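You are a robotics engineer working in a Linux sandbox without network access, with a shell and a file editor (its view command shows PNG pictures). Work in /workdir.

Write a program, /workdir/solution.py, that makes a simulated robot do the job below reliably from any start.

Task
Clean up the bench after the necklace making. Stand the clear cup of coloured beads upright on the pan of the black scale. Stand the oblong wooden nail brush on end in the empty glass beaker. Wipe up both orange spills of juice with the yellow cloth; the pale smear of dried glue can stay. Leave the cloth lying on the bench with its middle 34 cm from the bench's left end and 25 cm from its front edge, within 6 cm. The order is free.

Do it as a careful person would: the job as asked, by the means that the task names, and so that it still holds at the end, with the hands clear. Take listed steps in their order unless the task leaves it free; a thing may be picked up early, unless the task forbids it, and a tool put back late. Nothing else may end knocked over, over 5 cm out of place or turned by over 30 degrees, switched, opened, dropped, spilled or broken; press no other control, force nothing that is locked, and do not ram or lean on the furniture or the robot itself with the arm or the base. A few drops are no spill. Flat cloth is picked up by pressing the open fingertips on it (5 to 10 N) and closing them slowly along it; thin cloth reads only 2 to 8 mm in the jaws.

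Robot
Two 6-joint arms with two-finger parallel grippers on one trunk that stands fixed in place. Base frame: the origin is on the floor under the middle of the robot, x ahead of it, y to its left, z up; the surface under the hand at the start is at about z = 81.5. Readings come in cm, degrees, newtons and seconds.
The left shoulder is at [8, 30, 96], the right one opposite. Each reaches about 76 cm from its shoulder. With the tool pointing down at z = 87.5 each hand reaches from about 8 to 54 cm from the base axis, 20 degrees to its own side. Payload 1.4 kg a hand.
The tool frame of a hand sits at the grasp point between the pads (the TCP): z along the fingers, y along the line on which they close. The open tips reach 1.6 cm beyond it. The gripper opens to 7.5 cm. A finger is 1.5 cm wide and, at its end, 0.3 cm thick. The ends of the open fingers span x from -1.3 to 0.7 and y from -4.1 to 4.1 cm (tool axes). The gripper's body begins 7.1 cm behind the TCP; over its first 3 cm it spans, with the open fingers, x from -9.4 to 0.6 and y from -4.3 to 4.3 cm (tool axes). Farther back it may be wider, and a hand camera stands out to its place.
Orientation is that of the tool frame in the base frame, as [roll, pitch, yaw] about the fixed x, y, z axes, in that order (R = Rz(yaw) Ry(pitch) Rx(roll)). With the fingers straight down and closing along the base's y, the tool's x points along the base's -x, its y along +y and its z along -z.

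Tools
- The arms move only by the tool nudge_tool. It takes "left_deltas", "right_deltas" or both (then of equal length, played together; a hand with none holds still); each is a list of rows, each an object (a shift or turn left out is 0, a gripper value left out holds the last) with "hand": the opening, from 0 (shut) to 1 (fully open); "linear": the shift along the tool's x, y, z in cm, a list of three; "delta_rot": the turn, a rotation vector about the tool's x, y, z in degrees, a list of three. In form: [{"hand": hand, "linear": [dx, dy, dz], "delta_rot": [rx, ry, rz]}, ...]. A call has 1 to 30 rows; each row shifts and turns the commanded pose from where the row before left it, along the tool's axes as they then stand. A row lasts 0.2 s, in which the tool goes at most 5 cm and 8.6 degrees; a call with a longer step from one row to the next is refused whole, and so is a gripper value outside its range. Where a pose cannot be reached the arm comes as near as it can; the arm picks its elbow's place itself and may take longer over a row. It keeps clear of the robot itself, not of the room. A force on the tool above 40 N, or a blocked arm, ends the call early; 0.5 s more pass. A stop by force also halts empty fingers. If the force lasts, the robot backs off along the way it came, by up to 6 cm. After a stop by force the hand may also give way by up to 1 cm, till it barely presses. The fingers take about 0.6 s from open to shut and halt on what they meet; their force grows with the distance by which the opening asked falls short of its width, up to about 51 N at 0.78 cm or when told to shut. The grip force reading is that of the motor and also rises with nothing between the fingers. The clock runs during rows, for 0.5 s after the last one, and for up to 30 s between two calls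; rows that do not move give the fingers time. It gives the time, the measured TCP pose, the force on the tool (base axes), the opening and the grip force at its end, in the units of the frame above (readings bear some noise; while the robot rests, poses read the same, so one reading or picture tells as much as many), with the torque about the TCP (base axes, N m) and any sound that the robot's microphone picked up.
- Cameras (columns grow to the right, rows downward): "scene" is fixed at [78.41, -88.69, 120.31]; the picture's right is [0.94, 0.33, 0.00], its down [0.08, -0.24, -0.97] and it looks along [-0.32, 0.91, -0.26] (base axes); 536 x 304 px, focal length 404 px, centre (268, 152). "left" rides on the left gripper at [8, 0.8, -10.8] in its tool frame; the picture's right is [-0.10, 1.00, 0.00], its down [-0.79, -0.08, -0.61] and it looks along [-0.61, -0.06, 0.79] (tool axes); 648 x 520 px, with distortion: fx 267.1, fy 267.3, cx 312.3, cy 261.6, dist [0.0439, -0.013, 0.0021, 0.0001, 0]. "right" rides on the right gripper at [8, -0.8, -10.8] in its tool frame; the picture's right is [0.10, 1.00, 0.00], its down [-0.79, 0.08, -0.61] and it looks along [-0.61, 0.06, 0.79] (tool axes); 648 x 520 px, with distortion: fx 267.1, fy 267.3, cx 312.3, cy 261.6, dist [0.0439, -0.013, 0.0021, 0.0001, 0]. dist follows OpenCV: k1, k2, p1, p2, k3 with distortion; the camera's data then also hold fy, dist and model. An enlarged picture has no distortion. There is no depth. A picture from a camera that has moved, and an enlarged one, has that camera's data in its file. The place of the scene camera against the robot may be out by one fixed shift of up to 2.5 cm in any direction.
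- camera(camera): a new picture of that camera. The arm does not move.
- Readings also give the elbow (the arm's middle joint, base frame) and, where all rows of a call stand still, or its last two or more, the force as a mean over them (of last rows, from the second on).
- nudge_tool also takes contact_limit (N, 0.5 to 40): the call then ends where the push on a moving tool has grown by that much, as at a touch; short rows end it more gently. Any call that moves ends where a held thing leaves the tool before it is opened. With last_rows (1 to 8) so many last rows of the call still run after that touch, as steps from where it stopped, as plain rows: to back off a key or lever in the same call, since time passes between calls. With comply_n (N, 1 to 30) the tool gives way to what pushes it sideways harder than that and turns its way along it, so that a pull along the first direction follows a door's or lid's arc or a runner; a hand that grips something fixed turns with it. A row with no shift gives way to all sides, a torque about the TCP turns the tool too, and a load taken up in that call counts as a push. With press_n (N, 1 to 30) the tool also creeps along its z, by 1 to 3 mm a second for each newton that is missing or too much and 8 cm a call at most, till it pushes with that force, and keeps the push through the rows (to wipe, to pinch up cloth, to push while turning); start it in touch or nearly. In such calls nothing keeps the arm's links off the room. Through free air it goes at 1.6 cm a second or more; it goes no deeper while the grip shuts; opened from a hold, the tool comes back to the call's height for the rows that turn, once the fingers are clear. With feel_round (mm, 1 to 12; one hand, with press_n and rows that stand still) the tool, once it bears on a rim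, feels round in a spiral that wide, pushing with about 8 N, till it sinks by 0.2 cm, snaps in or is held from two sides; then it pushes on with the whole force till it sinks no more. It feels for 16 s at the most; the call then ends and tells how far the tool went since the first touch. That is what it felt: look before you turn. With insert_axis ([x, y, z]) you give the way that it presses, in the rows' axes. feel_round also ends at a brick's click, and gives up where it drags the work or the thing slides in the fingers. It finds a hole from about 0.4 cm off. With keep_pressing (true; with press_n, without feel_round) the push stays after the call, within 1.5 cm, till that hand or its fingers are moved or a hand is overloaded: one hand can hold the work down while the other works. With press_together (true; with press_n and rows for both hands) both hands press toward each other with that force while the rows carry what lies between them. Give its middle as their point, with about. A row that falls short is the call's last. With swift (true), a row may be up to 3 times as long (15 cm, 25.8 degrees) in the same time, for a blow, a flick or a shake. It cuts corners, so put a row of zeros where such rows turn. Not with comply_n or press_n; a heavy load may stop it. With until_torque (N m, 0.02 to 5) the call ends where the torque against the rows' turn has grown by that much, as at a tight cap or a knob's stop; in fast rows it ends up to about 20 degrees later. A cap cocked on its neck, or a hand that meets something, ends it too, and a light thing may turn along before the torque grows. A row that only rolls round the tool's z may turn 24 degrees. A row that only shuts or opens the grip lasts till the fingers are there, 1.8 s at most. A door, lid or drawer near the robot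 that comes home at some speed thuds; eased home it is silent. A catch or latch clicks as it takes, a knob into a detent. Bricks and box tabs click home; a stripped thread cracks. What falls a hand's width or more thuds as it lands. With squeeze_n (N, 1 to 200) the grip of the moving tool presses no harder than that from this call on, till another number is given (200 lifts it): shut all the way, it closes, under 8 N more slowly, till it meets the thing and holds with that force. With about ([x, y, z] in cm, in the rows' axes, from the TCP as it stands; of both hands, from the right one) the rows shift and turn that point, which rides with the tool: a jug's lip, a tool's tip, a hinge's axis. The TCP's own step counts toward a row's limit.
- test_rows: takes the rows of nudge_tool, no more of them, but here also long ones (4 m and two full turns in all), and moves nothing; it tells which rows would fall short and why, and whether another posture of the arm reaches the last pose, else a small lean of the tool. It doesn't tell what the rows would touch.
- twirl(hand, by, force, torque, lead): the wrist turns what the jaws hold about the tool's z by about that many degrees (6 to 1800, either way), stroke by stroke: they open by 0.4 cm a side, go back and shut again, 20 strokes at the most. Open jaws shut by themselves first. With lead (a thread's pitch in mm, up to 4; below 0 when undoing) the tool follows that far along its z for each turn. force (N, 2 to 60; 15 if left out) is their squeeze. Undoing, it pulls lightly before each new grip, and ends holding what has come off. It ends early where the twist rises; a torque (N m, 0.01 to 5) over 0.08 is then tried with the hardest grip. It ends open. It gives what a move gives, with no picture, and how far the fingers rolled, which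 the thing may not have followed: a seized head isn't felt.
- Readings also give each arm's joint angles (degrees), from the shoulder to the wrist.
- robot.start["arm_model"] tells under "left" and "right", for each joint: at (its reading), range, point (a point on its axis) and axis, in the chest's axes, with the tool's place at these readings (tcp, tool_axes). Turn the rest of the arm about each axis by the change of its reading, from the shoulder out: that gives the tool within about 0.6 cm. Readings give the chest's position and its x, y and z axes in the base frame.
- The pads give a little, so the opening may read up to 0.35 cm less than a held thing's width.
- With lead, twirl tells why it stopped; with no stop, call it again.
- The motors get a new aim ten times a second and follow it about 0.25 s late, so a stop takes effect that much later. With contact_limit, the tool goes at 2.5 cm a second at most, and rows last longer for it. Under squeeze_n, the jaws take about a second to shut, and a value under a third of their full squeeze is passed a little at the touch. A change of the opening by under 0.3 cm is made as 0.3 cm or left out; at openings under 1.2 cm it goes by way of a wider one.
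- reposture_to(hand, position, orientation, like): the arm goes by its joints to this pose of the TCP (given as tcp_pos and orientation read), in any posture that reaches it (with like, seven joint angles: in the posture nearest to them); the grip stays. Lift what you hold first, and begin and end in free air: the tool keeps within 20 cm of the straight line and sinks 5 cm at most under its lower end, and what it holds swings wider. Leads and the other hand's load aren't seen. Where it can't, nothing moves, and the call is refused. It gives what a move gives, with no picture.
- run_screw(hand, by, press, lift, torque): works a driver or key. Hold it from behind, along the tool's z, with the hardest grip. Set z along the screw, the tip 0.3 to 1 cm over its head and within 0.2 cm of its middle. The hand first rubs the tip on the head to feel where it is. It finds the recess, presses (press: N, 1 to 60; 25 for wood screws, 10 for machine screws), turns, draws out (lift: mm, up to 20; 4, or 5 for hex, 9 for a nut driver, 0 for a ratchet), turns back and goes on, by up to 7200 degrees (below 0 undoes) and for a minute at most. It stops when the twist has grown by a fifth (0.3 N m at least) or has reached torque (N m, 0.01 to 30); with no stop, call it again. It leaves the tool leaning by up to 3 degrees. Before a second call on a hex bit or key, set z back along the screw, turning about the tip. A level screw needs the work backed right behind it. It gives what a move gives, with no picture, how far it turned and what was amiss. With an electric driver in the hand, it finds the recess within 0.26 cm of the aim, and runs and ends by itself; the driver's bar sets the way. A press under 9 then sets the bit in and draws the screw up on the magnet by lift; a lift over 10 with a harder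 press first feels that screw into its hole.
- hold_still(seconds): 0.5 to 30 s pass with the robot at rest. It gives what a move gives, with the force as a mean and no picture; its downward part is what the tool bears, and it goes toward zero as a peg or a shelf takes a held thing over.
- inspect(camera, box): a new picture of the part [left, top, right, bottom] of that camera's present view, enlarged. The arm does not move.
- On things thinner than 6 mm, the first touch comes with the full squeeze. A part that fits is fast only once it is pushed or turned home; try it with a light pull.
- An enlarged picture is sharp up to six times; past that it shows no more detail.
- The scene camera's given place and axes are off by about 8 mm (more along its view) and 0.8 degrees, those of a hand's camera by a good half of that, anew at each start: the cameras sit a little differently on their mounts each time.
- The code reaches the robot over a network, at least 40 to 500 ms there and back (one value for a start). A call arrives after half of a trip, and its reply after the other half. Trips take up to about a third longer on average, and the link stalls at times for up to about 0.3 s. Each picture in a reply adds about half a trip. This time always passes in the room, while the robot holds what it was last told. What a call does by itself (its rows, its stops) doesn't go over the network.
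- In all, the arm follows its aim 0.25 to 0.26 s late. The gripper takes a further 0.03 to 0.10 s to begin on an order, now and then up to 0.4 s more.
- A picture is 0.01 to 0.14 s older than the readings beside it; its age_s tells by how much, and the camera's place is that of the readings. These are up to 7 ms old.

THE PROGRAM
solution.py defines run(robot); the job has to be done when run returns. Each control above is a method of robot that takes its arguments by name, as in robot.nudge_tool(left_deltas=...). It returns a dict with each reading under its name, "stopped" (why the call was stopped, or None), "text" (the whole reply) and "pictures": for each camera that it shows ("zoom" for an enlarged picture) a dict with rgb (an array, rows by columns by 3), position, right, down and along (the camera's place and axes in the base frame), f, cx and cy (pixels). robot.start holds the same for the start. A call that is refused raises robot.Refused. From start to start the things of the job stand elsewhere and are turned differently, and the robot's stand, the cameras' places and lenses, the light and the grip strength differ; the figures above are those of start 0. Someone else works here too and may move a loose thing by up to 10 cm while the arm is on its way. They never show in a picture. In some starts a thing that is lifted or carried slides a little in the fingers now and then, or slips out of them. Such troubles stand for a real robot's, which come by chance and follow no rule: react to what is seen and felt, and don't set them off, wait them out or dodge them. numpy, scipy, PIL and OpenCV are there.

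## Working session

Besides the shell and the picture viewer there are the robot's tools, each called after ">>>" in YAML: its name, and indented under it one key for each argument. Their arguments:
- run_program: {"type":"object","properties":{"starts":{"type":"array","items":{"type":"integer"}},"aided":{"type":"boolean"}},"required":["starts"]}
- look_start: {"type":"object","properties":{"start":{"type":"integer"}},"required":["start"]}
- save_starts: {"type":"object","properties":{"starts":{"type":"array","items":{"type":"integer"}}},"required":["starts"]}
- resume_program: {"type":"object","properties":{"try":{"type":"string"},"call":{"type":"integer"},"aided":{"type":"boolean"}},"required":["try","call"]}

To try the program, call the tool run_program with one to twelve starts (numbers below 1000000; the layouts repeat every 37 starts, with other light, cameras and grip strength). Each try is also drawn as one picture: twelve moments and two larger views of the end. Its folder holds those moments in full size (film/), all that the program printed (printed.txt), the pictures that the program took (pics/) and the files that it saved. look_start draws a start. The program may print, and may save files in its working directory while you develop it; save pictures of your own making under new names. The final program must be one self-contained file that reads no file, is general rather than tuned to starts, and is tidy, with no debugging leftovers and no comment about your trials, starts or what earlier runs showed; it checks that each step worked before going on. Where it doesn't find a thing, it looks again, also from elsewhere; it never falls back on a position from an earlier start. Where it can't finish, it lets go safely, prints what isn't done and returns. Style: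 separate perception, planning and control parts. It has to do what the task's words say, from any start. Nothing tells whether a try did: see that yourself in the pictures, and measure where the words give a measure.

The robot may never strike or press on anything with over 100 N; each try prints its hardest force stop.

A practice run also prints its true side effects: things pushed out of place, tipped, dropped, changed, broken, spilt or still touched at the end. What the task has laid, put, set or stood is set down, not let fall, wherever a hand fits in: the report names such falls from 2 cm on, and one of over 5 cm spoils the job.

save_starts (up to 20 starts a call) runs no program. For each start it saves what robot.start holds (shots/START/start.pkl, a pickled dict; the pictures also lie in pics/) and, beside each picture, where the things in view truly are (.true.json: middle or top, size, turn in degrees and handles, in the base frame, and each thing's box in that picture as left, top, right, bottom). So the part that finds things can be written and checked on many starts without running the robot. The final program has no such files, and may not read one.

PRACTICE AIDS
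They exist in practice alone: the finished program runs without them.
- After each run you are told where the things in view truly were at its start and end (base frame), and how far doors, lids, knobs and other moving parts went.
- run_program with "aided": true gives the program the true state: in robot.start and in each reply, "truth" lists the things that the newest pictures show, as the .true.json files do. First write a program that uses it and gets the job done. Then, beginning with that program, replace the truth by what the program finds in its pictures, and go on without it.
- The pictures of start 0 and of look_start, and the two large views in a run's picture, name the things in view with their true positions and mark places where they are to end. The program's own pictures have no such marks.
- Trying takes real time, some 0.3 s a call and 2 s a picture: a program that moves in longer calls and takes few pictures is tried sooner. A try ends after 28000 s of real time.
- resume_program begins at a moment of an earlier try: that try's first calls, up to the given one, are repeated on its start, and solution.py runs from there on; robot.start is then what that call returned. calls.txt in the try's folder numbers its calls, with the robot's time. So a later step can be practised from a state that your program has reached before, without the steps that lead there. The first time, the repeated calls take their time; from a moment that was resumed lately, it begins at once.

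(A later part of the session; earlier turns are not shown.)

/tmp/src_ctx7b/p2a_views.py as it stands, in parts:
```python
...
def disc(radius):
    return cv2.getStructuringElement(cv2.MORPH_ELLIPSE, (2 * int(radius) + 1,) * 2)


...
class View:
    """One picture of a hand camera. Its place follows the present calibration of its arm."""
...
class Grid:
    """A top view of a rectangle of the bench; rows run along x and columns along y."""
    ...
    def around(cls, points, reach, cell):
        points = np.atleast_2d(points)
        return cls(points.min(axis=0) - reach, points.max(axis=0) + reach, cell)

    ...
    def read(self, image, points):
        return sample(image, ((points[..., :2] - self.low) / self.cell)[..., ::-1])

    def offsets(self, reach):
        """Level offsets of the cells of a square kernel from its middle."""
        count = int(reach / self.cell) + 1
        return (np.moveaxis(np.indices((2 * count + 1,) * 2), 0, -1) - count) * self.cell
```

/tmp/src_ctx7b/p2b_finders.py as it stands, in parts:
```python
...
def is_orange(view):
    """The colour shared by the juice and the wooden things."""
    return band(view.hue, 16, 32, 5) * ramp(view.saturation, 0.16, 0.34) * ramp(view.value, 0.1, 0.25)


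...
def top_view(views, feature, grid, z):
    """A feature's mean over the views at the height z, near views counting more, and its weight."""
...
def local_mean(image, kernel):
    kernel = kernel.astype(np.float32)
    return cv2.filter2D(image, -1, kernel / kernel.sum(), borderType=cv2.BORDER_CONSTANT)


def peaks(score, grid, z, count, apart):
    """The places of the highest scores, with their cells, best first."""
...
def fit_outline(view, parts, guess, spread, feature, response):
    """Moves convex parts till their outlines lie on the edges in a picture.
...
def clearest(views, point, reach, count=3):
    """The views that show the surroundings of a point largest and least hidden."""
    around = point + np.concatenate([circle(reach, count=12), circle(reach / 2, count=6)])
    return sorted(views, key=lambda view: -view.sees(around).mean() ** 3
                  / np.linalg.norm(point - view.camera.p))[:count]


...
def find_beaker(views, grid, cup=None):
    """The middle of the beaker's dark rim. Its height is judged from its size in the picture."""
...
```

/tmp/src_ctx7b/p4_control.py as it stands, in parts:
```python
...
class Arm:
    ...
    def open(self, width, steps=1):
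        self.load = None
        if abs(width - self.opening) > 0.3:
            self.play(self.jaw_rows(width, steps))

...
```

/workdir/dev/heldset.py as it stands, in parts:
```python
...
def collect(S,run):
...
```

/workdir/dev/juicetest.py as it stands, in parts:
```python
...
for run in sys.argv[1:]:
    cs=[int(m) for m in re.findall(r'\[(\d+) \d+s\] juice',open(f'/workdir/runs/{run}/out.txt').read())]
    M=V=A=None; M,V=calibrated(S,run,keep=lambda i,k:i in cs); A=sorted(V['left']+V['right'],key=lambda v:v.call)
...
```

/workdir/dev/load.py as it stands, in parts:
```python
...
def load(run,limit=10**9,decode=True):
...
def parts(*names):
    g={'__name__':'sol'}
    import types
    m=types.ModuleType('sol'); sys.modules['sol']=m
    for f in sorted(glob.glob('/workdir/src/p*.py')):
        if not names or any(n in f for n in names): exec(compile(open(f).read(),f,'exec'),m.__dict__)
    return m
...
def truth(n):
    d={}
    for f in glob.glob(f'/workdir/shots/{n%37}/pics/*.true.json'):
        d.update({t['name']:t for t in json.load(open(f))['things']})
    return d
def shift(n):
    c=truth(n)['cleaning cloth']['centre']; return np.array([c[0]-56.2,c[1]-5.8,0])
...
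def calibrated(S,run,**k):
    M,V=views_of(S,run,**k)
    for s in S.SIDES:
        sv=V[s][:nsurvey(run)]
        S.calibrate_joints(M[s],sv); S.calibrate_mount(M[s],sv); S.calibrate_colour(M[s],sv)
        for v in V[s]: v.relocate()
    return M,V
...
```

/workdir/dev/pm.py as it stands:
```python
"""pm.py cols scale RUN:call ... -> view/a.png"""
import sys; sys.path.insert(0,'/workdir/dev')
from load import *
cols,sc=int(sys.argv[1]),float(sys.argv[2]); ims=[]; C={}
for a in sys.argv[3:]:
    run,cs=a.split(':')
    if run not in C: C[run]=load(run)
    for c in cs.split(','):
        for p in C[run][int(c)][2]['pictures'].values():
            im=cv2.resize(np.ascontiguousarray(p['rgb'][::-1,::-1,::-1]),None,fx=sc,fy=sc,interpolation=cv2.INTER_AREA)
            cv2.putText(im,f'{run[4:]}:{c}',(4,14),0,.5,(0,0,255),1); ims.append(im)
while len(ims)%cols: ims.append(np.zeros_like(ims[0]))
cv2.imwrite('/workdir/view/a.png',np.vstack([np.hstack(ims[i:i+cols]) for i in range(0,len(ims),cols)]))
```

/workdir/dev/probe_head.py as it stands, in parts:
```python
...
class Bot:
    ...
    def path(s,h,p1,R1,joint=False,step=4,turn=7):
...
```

```bash
cd /workdir && grep -n "^BEAKER_RIM" -A32 src/p2b_finders.py; grep -n "^def log_value" -A8 src/p2b_finders.py; grep -n "^def dark_line" -A14 src/p2b_finders.py;  grep -n "^def match_outline" -A48 src/p2b_finders.py; grep -n "^def thin_dark\|^def is_dark_line\|^def ridge" -A8 src/p2b_finders.py; python3 dev/pm.py 3 0.66 029_start5124:29,31 029_start4029:70,133 029_start5116:90,86
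```

```text
269:BEAKER_RIM = circle(BEAKER_RADIUS - 0.03)
270-
271-
272-def find_beaker(views, grid, cup=None):
273-    """The middle of the beaker's dark rim. Its height is judged from its size in the picture."""
274-    beside = np.abs(np.linalg.norm(grid.offsets(5.5), axis=-1) - BEAKER_RADIUS)
275-    for z in BENCH_Z + BEAKER_HEIGHT + np.array([0, 1.2, -1.2]):
276-        dark = cv2.dilate(top_view(views, is_dark_line, grid, z)[0], disc(0.4 / grid.cell))
277-        score = local_mean(dark, beside < 0.25) - local_mean(dark, np.abs(beside - 1.4) < 0.3)
278-        if cup is not None:
279-            score[level_distance(grid.points(z), cup) < 4] = 0
280-        for point, _ in peaks(score, grid, z, 3, 2):
281-            for view in clearest(views, point, 4):
282-                middle, found, seen = fit_outline(view, lambda v: [v + BEAKER_RIM], point,
283-                                                  np.array([1.0, 1.0, 0.25]), log_value, dark_line)
284-                if found > 0.4 and seen > 0.6 and np.linalg.norm(middle - point) < 2:
285-                    return middle
286-    return None
287-
288-
289-def beaker_is_at(view, beaker):
290-    """Whether the part of the rim that should be in view shows as a dark line."""
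291-    *_, found = match_outline(view, log_value(view), beaker + BEAKER_RIM, 0.6, dark_line)
292-    return len(found) < 6 or found.mean() > 0.42
293-
294-
295-def shows_wood_in(views, beaker):
296-    """Whether the views agree that the end of something wooden stands within the beaker's rim."""
297-    grid = Grid.around(beaker, BEAKER_RADIUS, 0.2)
298-    wood, _ = top_view(clearest(views, beaker, 4, 4), is_orange, grid, beaker[2] - 0.8)
299-    end = local_mean(wood, np.linalg.norm(grid.offsets(0.8), axis=-1) < 0.8)
300-    return end[level_distance(grid.points(0), beaker) < BEAKER_RADIUS - 0.7].max() > 0.7
301-
51:def log_value(view):
52-    return np.log(view.value + 0.1)
53-
54-
55-def is_dark_line(view):
56-    return (ramp(cv2.morphologyEx(log_value(view), cv2.MORPH_BLACKHAT, disc(4)), 0.12, 0.45)
57-            * ramp(cv2.blur(view.saturation * view.value, (7, 7)), 0.3, 0.15))
58-
59-
120:def dark_line(profile):
121-    wide = np.pad(profile, ((0, 0), (5, 5)), mode="edge")
122-    return 2.5 * (np.minimum(wide[:, :-16], wide[:, 16:]) - wide[:, 8:-8])
123-
124-
125-OUTLINE_SAMPLES = 80
126-
127-
128-def fit_outline(view, parts, guess, spread, feature, response):
129-    """Moves convex parts till their outlines lie on the edges in a picture.
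130-
131-    `parts(values)` gives their points. Returns the values, the share of the outline in view that
132-    found an edge, and the share of it that was in view.
133-    """
134-    image, values = feature(view), np.array(guess, float)
154:def match_outline(view, image, points, reach, response):
155-    """For spots along a convex part's outline, the strongest edge within `reach` cm across it."""
156-    pixels = view.project(points)
157-    hull = cv2.convexHull(pixels.astype(np.float32), returnPoints=False)[:, 0]
158-    sides = pixels[np.roll(hull, -1)] - pixels[hull]
159-    run = np.append(0, np.cumsum(np.linalg.norm(sides, axis=1) + 1e-6))
160-    position = np.interp(np.linspace(0, run[-1], OUTLINE_SAMPLES, endpoint=False), run,
161-                         np.arange(len(run)))
162-    side, part = position.astype(int), (position % 1)[:, None]
163-    pick = np.eye(len(points))
164-    blend = (1 - part) * pick[hull[side]] + part * pick[np.roll(hull, -1)[side]]
165-    spots, normals = view.project(blend @ points), unit(sides[side, ::-1] * [1, -1] + 1e-9)
166-    width = max(reach * view.matrix[0, 0] / np.linalg.norm(points.mean(axis=0) - view.camera.p), 2.5)
167-    steps = np.arange(-int(2 * width) - 3, int(2 * width) + 4) / 2
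168-    across = spots[:, None] + steps[:, None] * normals[:, None]
169-    strength = response(sample(image, across))
170-    best = (strength * np.exp(-0.5 * (steps[3:-3] / width) ** 2)).argmax(axis=1)
171-    targets = spots + steps[3 + best, None] * normals
172-    weights = ramp(strength[np.arange(len(best)), best], 0.1, 0.4)
173-    seen = sample(view.free, across).min(axis=1) > 0.5
174-    return blend[seen], targets[seen], normals[seen], weights[seen]
175-
176-
177-def on_bench(values):
178-    """The pose of a thing from x, y, heading and, if given, a rise over the bench's given height."""
179-    rise = values[3] if len(values) > 3 else 0.0
180-    return Pose(at_height(values, BENCH_Z + rise), rot(Z, values[2]))
181-
182-
183-def clearest(views, point, reach, count=3):
184-    """The views that show the surroundings of a point largest and least hidden."""
185-    around = point + np.concatenate([circle(reach, count=12), circle(reach / 2, count=6)])
186-    return sorted(views, key=lambda view: -view.sees(around).mean() ** 3
187-                  / np.linalg.norm(point - view.camera.p))[:count]
188-
189-
190-def find_bench(views, grid):
191-    """The x of the bench's front edge and the y of its left end."""
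192-    bare, weight = top_view(views, is_bench, grid, BENCH_Z)
193-    seen = (weight > 0.05).astype(np.float32)
194-
195-    def step(rows, axis, sense):
196-        profile = (bare * seen)[rows].sum(axis=1 - axis) / (seen[rows].sum(axis=1 - axis) + 5)
197-        known = seen[rows].sum(axis=1 - axis) > 10
198-        cells = int(3 / grid.cell)
199-        ahead = np.convolve(profile, np.repeat([sense, -sense], cells) / cells, "same")
200-        ahead *= np.convolve(known, np.ones(2 * cells), "same") == 2 * cells
201-        strong = np.flatnonzero(ahead > max(0.35, 0.6 * ahead.max()))
202-        if not len(strong):
55:def is_dark_line(view):
56-    return (ramp(cv2.morphologyEx(log_value(view), cv2.MORPH_BLACKHAT, disc(4)), 0.12, 0.45)
57-            * ramp(cv2.blur(view.saturation * view.value, (7, 7)), 0.3, 0.15))
58-
59-
60-def top_view(views, feature, grid, z):
61-    """A feature's mean over the views at the height z, near views counting more, and its weight."""
62-    points = grid.points(z)
63-    total, weight = np.zeros((2, *grid.shape), np.float32)
```

View /workdir/view/a.png

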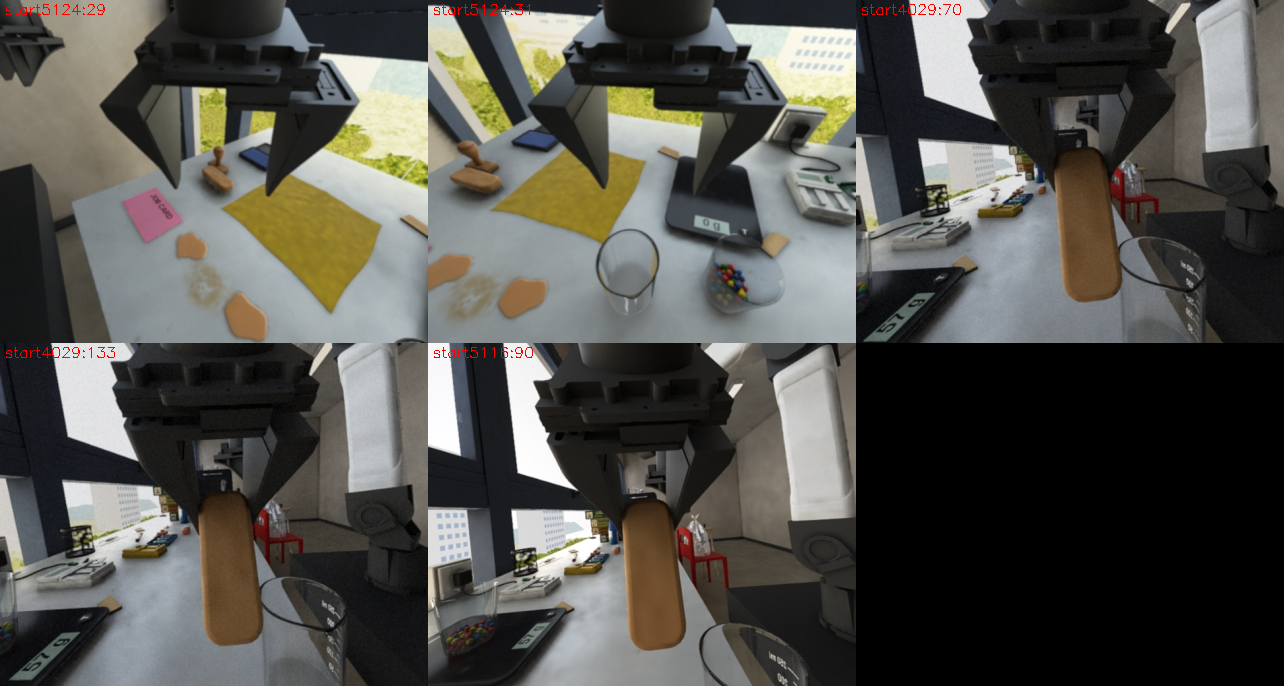

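```bash
cd /workdir && cat > dev/beakv.py <<'EOF'
"""beakv.py RUN.. : the beaker finder's candidates in the first survey"""
import sys,warnings,re,gc; sys.path.insert(0,'/workdir/dev'); warnings.simplefilter('ignore')
from load import *
S=parts(); ims=[]
for run in sys.argv[1:]:
    n=int(run.split('start')[1]); M=V=None; gc.collect()
    M,V=calibrated(S,run,keep=lambda i,k:False,limit=38); sh=shift(n); T=truth(n)
    views=[w for s in S.SIDES for w in V[s][:8]]
    grid=S.Grid((19+sh[0],-62),(82,41+sh[1]),.3); z=91
    beside=np.abs(np.linalg.norm(grid.offsets(5.5),axis=-1)-S.BEAKER_RADIUS)
    raw=S.top_view(views,S.is_dark_line,grid,z)[0]; dark=cv2.dilate(raw,S.disc(.4/grid.cell))
    score=S.local_mean(dark,beside<.25)-S.local_mean(dark,np.abs(beside-1.4)<.3)
    print(run,'true',T['lab beaker']['centre'],[ (s,M[s].offsets.round(1)) for s in M if hasattr(M[s],'offsets')])
    for p,c in S.peaks(score,grid,z,6,2):
        out=[]
        for view in S.clearest(views,p,4):
            m,f,s=S.fit_outline(view,lambda v:[v+S.BEAKER_RIM],p,np.array([1.,1.,.25]),S.log_value,S.dark_line); out.append(f'{view.call}:{m.round(1)} f{f:.2f} s{s:.2f}')
        print('  ',p[:2].round(1),round(score[c],3),' '.join(out))
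    ims.append(cv2.resize(np.hstack([(raw*400).clip(0,255)[::-1,::-1],(score*1200).clip(0,255)[::-1,::-1]]).astype(np.uint8),(1240,400)))
cv2.imwrite('/workdir/view/a.png',np.vstack(ims))
EOF
python3 dev/beakv.py 029_start5124; head -3 runs/029_start5124/out.txt | cut -c1-160
```

```text
029_start5124 true [38.9, -22.0, 86.2] []
   [ 68.8 -59.6] 0.284 9:[ 68.7 -59.7  91.2] f0.43 s1.00 31:[ 68.8 -59.6  91. ] f0.00 s0.00 5:[ 68.8 -59.6  91. ] f0.00 s0.00
   [ 39.4 -22.4] 0.28 31:[ 39.6 -22.1  90.6] f0.94 s1.00 23:[ 39.2 -22.   90.7] f0.85 s1.00 27:[ 38.7 -21.3  91.1] f0.58 s1.00
   [ 63.1 -50.6] 0.236 31:[ 62.9 -50.3  91.2] f0.51 s1.00 9:[ 63.7 -49.4  90.8] f0.36 s1.00 33:[ 63.1 -50.6  91. ] f0.00 s0.00
   [ 68.8 -61.7] 0.199 9:[ 69.2 -60.6  91. ] f0.43 s1.00 31:[ 68.8 -61.7  91. ] f0.00 s0.00 5:[ 68.8 -61.7  91. ] f0.00 s0.00
   [ 62.5 -60.5] 0.196 9:[ 62.4 -60.3  91. ] f0.18 s1.00 35:[ 62.5 -60.5  91. ] f0.00 s0.00 5:[ 62.5 -60.5  91. ] f0.00 s0.00
   [ 60.4 -49.7] 0.176 31:[ 60.5 -50.5  90.6] f0.35 s0.90 9:[ 60. -50.  91.] f0.00 s0.00 25:[ 60.8 -49.4  90.8] f0.43 s0.62
[20 29s] left [-1.21  0.    0.   -0.15  1.52 -0.24] [ 0.47  0.12 -0.44] [188. 171. 164.]
[36 50s] right [-0.69  0.    0.   -0.66  0.61  0.4 ] [ 0.12 -0.01 -0.61] [148. 154. 154.]
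[36 50s] scale [ 59.3  -33.55  81.5 ] 16
```

View /workdir/view/a.png

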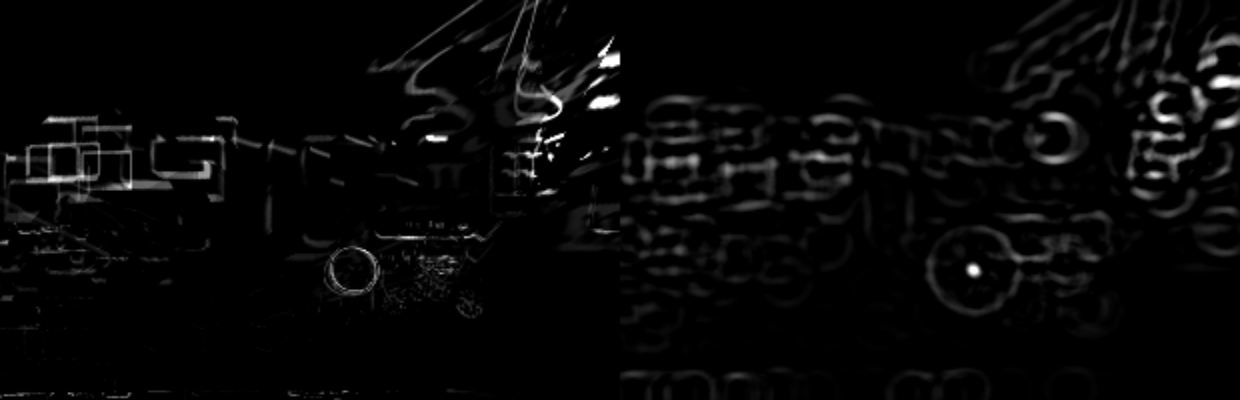

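```bash
cd /workdir && grep -n "^def hover_over_beaker" -A36 src/p3_planning.py; sed -n 134,152p src/p2b_finders.py; grep -n "^def hide" -A6 src/*.py; python3 - <<'EOF'
import sys; sys.path.insert(0,'/workdir/dev')
from load import *
ims=[]
for run,cs in (('029_start4029',None),('029_start5116',None)):
    L=load(run,215,False); log=open(f'/workdir/runs/{run}/out.txt').read()
    import re
    cs=[int(c) for c in re.findall(r'\[(\d+) \d+s\] (?:rim share|beaker not seen)',log)]; print(run,cs)
    for c in cs[-4:]:
        p=list(L[c][2]['pictures'].values())[0]; im=cv2.imdecode(p['rgb'],1)[::-1,::-1,::-1][240:520,230:550]
        im=(255*(im/255)**.7).astype(np.uint8).copy(); cv2.putText(im,f'{run[9:]}:{c}',(4,14),0,.5,(0,0,255),1); ims.append(im)
cv2.imwrite('/workdir/view/a.png',np.vstack([np.hstack(ims[:4]),np.hstack(ims[4:])]))
EOF
```

```text
357:def hover_over_beaker(place, held, height=BRUSH_LENGTH + 0.5):
358-    return place.shifted(height * (place.R @ held.R)[..., 0])
359-
360-
361-def peek_at_beaker(model, beaker, yaw, lean, held):
362-    """The brush high, slanted and beside the beaker, so that the camera has the whole rim in view."""
363-    axes = hanging_in_beaker(beaker, yaw, lean + 15, held).R
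364-    beside = beaker + rot(Z, yaw) @ [-3, 7.3 * model.sign, 2.6]
365-    return Pose(beside - axes @ held.apply(-BRUSH_LENGTH / 2 * X), axes)
366-
367-
368-def plan_insertion(model, scene, held):
369-    """The best yaw and lean in which an arm lowers the held brush into the beaker, and its score."""
370-    turn, lean = choices(np.arange(-90, 91, 7.5), (0.0, 3.0, 6.0, 9.0))
371-    yaw = bearing(scene.beaker - model.base) + turn
372-    places = hanging_in_beaker(scene.beaker, yaw, lean, held)
373-    others = scene.obstacles("brush", "beaker")
374-    stops = (peek_at_beaker(model, scene.beaker, yaw, lean, held), hover_over_beaker(places, held),
375-             places, places.backed(6))
376-    score = np.min([comfort(model, poses, BRUSH_RELEASE, others, gap=1.5) for poses in stops], axis=0)
377-    best = np.argmax(np.where(score > 0, score - lean / 12 - np.abs(turn) / 200, score - 9))
378-    return yaw[best], lean[best], score[best] - lean[best] / 20
379-
380-
381-def end_grasp_options(models, scene, brushes):
382-    """For each arm, end and slant: the scores of a stack of brush poses, and how it is done."""
383-    obstacles = scene.obstacles("brush")
384-    tilts, approach = ((60, 70, 50, 80, 40), 5.0) if stands(brushes) else ((25, 30, 20, 15), APPROACH)
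385-    for model, tilt in [(model, tilt) for model in models for tilt in tilts]:
386-        held = end_grasp(tilt).inverse()
387-        yaw, lean, putting = plan_insertion(model, scene, held)
388-        if putting < 0.1:
389-            continue
390-        place = hanging_in_beaker(scene.beaker, yaw, lean, held)
391-        for end, opening in [(end, opening) for end in (0, 1) for opening in (6.2, 5.2)]:
392-            picks = grasp_frame(brushes, end).times(end_grasp(tilt))
393-            taking = np.minimum(approach_comfort(model, picks, opening, obstacles, 0.5, approach),
    image, values = feature(view), np.array(guess, float)
    for reach in (1.1, 0.7, 0.45, 0.3):
        matches = [match_outline(view, image, points, reach, response) for points in parts(values)]
        weights = np.concatenate([match[-1] for match in matches])
        if weights.sum() < 8:
            return values, 0.0, 0.0

        def errors(trial):
            return np.concatenate([
                np.sum((view.project(blend @ points) - targets) * normals, axis=1)
                for points, (blend, targets, normals, _) in zip(parts(trial), matches)])

        noise = 0.6 + 4 * reach
        values = least_squares(lambda trial: np.append(
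            weights * np.arcsinh(errors(trial) / noise * 2), (trial - guess) / spread),
            values, x_scale=spread, max_nfev=8).x
    found = weights * (np.abs(errors(values)) < 2.0)
    return values, found.mean(), len(found) / OUTLINE_SAMPLES / len(matches)

src/p2a_views.py:93:def hide(views, parts):
src/p2a_views.py-94-    """Leaves convex parts out of all later searches in these pictures."""
src/p2a_views.py-95-    for view in views:
src/p2a_views.py-96-        view.free = view.free * (1 - view.silhouette(parts, 5))
src/p2a_views.py-97-
src/p2a_views.py-98-
src/p2a_views.py-99-def calibrate_joints(model, views):
029_start4029 [70, 133, 199, 208, 222]Traceback (most recent call last):
  File "<stdin>", line 9, in <module>
IndexError: list index out of range
```

View /workdir/view/a.png

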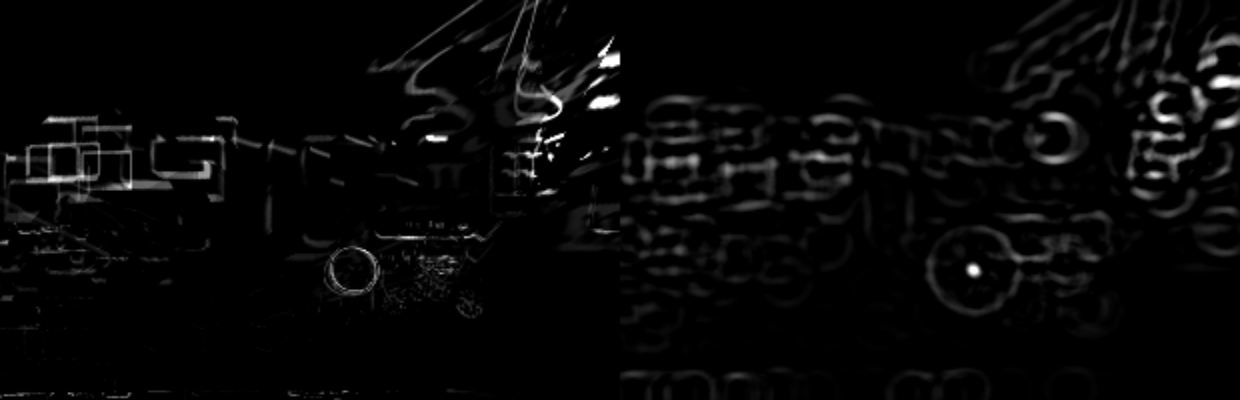

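```bash
cd /workdir && mkdir -p /tmp/bk && cat > dev/beakset.py <<'EOF'
"""beakset.py runs.. : caches the views in which the beaker was sought (surveys, peeks, hovers) in /tmp/bk"""
import sys,warnings,re,gc; sys.path.insert(0,'/workdir/dev'); warnings.simplefilter('ignore')
from load import *
S=parts()
for d in sys.argv[1:]:
    run=os.path.basename(d)
    if os.path.exists(f'/tmp/bk/{run}.pkl'): continue
    log=open(d+'/out.txt').read(); M=V=None; gc.collect()
    M,V=calibrated(S,run,keep=lambda i,k:False,limit=38); V=None
    L=load(run,decode=False); pics={}; last=L[0][2]
    for i,(n,k,r) in enumerate(L):
        if 'time' in r: last=r
        for c,p in r.get('pictures',{}).items():
            if c in M and i: pics[i]=(p,c,np.delete(last[c+'_joint angles'],2),last[c+'_gripper_width'])
    sets=[('peek',[int(c)]) for c in re.findall(r'\[(\d+) \d+s\] beaker (?:\[.*\]|not seen) 1\n',log) if int(c) in pics]
    sets+=[('hover',[int(c)]) for c in re.findall(r'\[(\d+) \d+s\] rim share',log)]
    sv=[int(c) for c in re.findall(r'\[(\d+) \d+s\] survey:',log)]
    sets+=[(k,[i for i in sorted(pics) if i<=c][-16:]) for k,c in (('first',sv[0]),('last',sv[-1]))]
    pickle.dump((M,sets,{i:pics[i] for _,s in sets for i in s},'push' in log),open(f'/tmp/bk/{run}.pkl','wb'))
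EOF
ls -d runs/02[235689]_start* | grep -v 4017 | xargs -P2 -n8 python3 dev/beakset.py; ls /tmp/bk | wc -l
cat > dev/beaktest.py <<'EOF'
"""beaktest.py KINDS [runs..] : the beaker finder on the cached views; prints the doubtful ones"""
import sys,warnings,re,gc; sys.path.insert(0,'/workdir/dev'); warnings.simplefilter('ignore')
from load import *
S=parts(); kinds=sys.argv[1].split(','); err={k:[] for k in kinds}
def each():
  for f in sorted(glob.glob('/tmp/bk/*.pkl')):
    run=os.path.basename(f)[:-4]; n=int(run.split('start')[1])
    if sys.argv[2:] and not any(run.endswith(a) for a in sys.argv[2:]): continue
    M,sets,pics,pushed=pickle.load(open(f,'rb')); T=truth(n); sh=shift(n); true=np.array([*T['lab beaker']['centre'][:2],91.])
    for kind,cs in sets:
        if kind not in kinds or pushed and kind!='first': continue
        views=[S.View({**p,'rgb':cv2.imdecode(p['rgb'],1)},M[s],j,o) for p,s,j,o in (pics[c] for c in cs)]
        if kind in('peek','hover'):
            v=views[0]; v.free=v.free*(1-cv2.dilate((cv2.morphologyEx(S.is_orange(v),cv2.MORPH_OPEN,S.disc(8))>.5).astype(np.float32),S.disc(6)))
        yield run,kind,cs[-1],views,true,sh,np.array(T['bead cup']['centre']) if kind=='first' else np.array([60.5,-23,83])+sh
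if __name__=='__main__':
  for run,kind,c,views,true,sh,cup in each():
    grid=S.Grid((19+sh[0],-62),(82,41+sh[1]),.3) if len(views)>1 else S.Grid.around(true,16,.2)
    m=S.find_beaker(views,grid,cup); e=None if m is None else (m-true).round(1)
    if e is None or np.linalg.norm(e[:2])>1.3: print(run,kind,c,e,flush=True)
    if e is not None: err[kind].append(np.linalg.norm(e[:2]))
  for k,e in err.items(): print(k,len(e),'median',np.median(e).round(2),'90%',np.percentile(e,90).round(2))
EOF
python3 dev/beaktest.py peek
```

```text
61
022_start80 peek 66 [1.3 0.2 0.9]
023_start88 peek 81 [1.1 0.9 0.8]
023_start90 peek 122 [0.9 1.  0.8]
023_start92 peek 86 [1.5 1.1 0.7]
023_start92 peek 88 [1.8 1.3 0.8]
023_start92 peek 94 [1.9 1.  0.5]
023_start92 peek 99 [1.9 1.  0.5]
023_start92 peek 104 [1.9 1.  0.5]
023_start94 peek 65 [1.4 0.1 0.6]
025_start105 peek 68 [1.3 0.2 0.9]
025_start107 peek 68 [ 1.4 -1.6 -0.9]
025_start107 peek 70 [2.  0.2 1. ]
025_start107 peek 72 [2.  0.3 1.1]
026_start109 peek 84 [1.5 0.7 0.7]
026_start109 peek 86 [1.7 0.7 0.6]
028_start3122 peek 87 [1.1 0.9 0.7]
029_start4029 peek 70 None
029_start4029 peek 133 None
029_start4029 peek 201 [ 1.5 -0.1  1.2]
029_start4029 peek 203 [ 1.1 -1.9 -0.2]
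029_start4029 peek 205 [ 0.9 -1.6 -0. ]
029_start4029 peek 210 [ 1.4 -0.1  1.1]
029_start4029 peek 212 [ 1.1 -2.  -0.3]
029_start4029 peek 214 [ 0.9 -1.9 -0.2]
029_start4029 peek 216 [ 1.2 -1.9 -0.3]
029_start5116 peek 85 None
029_start5116 peek 90 None
029_start5116 peek 154 [-0.3 -1.5  0.1]
029_start5124 peek 170 None
029_start5139 peek 66 [1.4 0.2 1.4]
peek 76 median 0.73 90% 2.11
```

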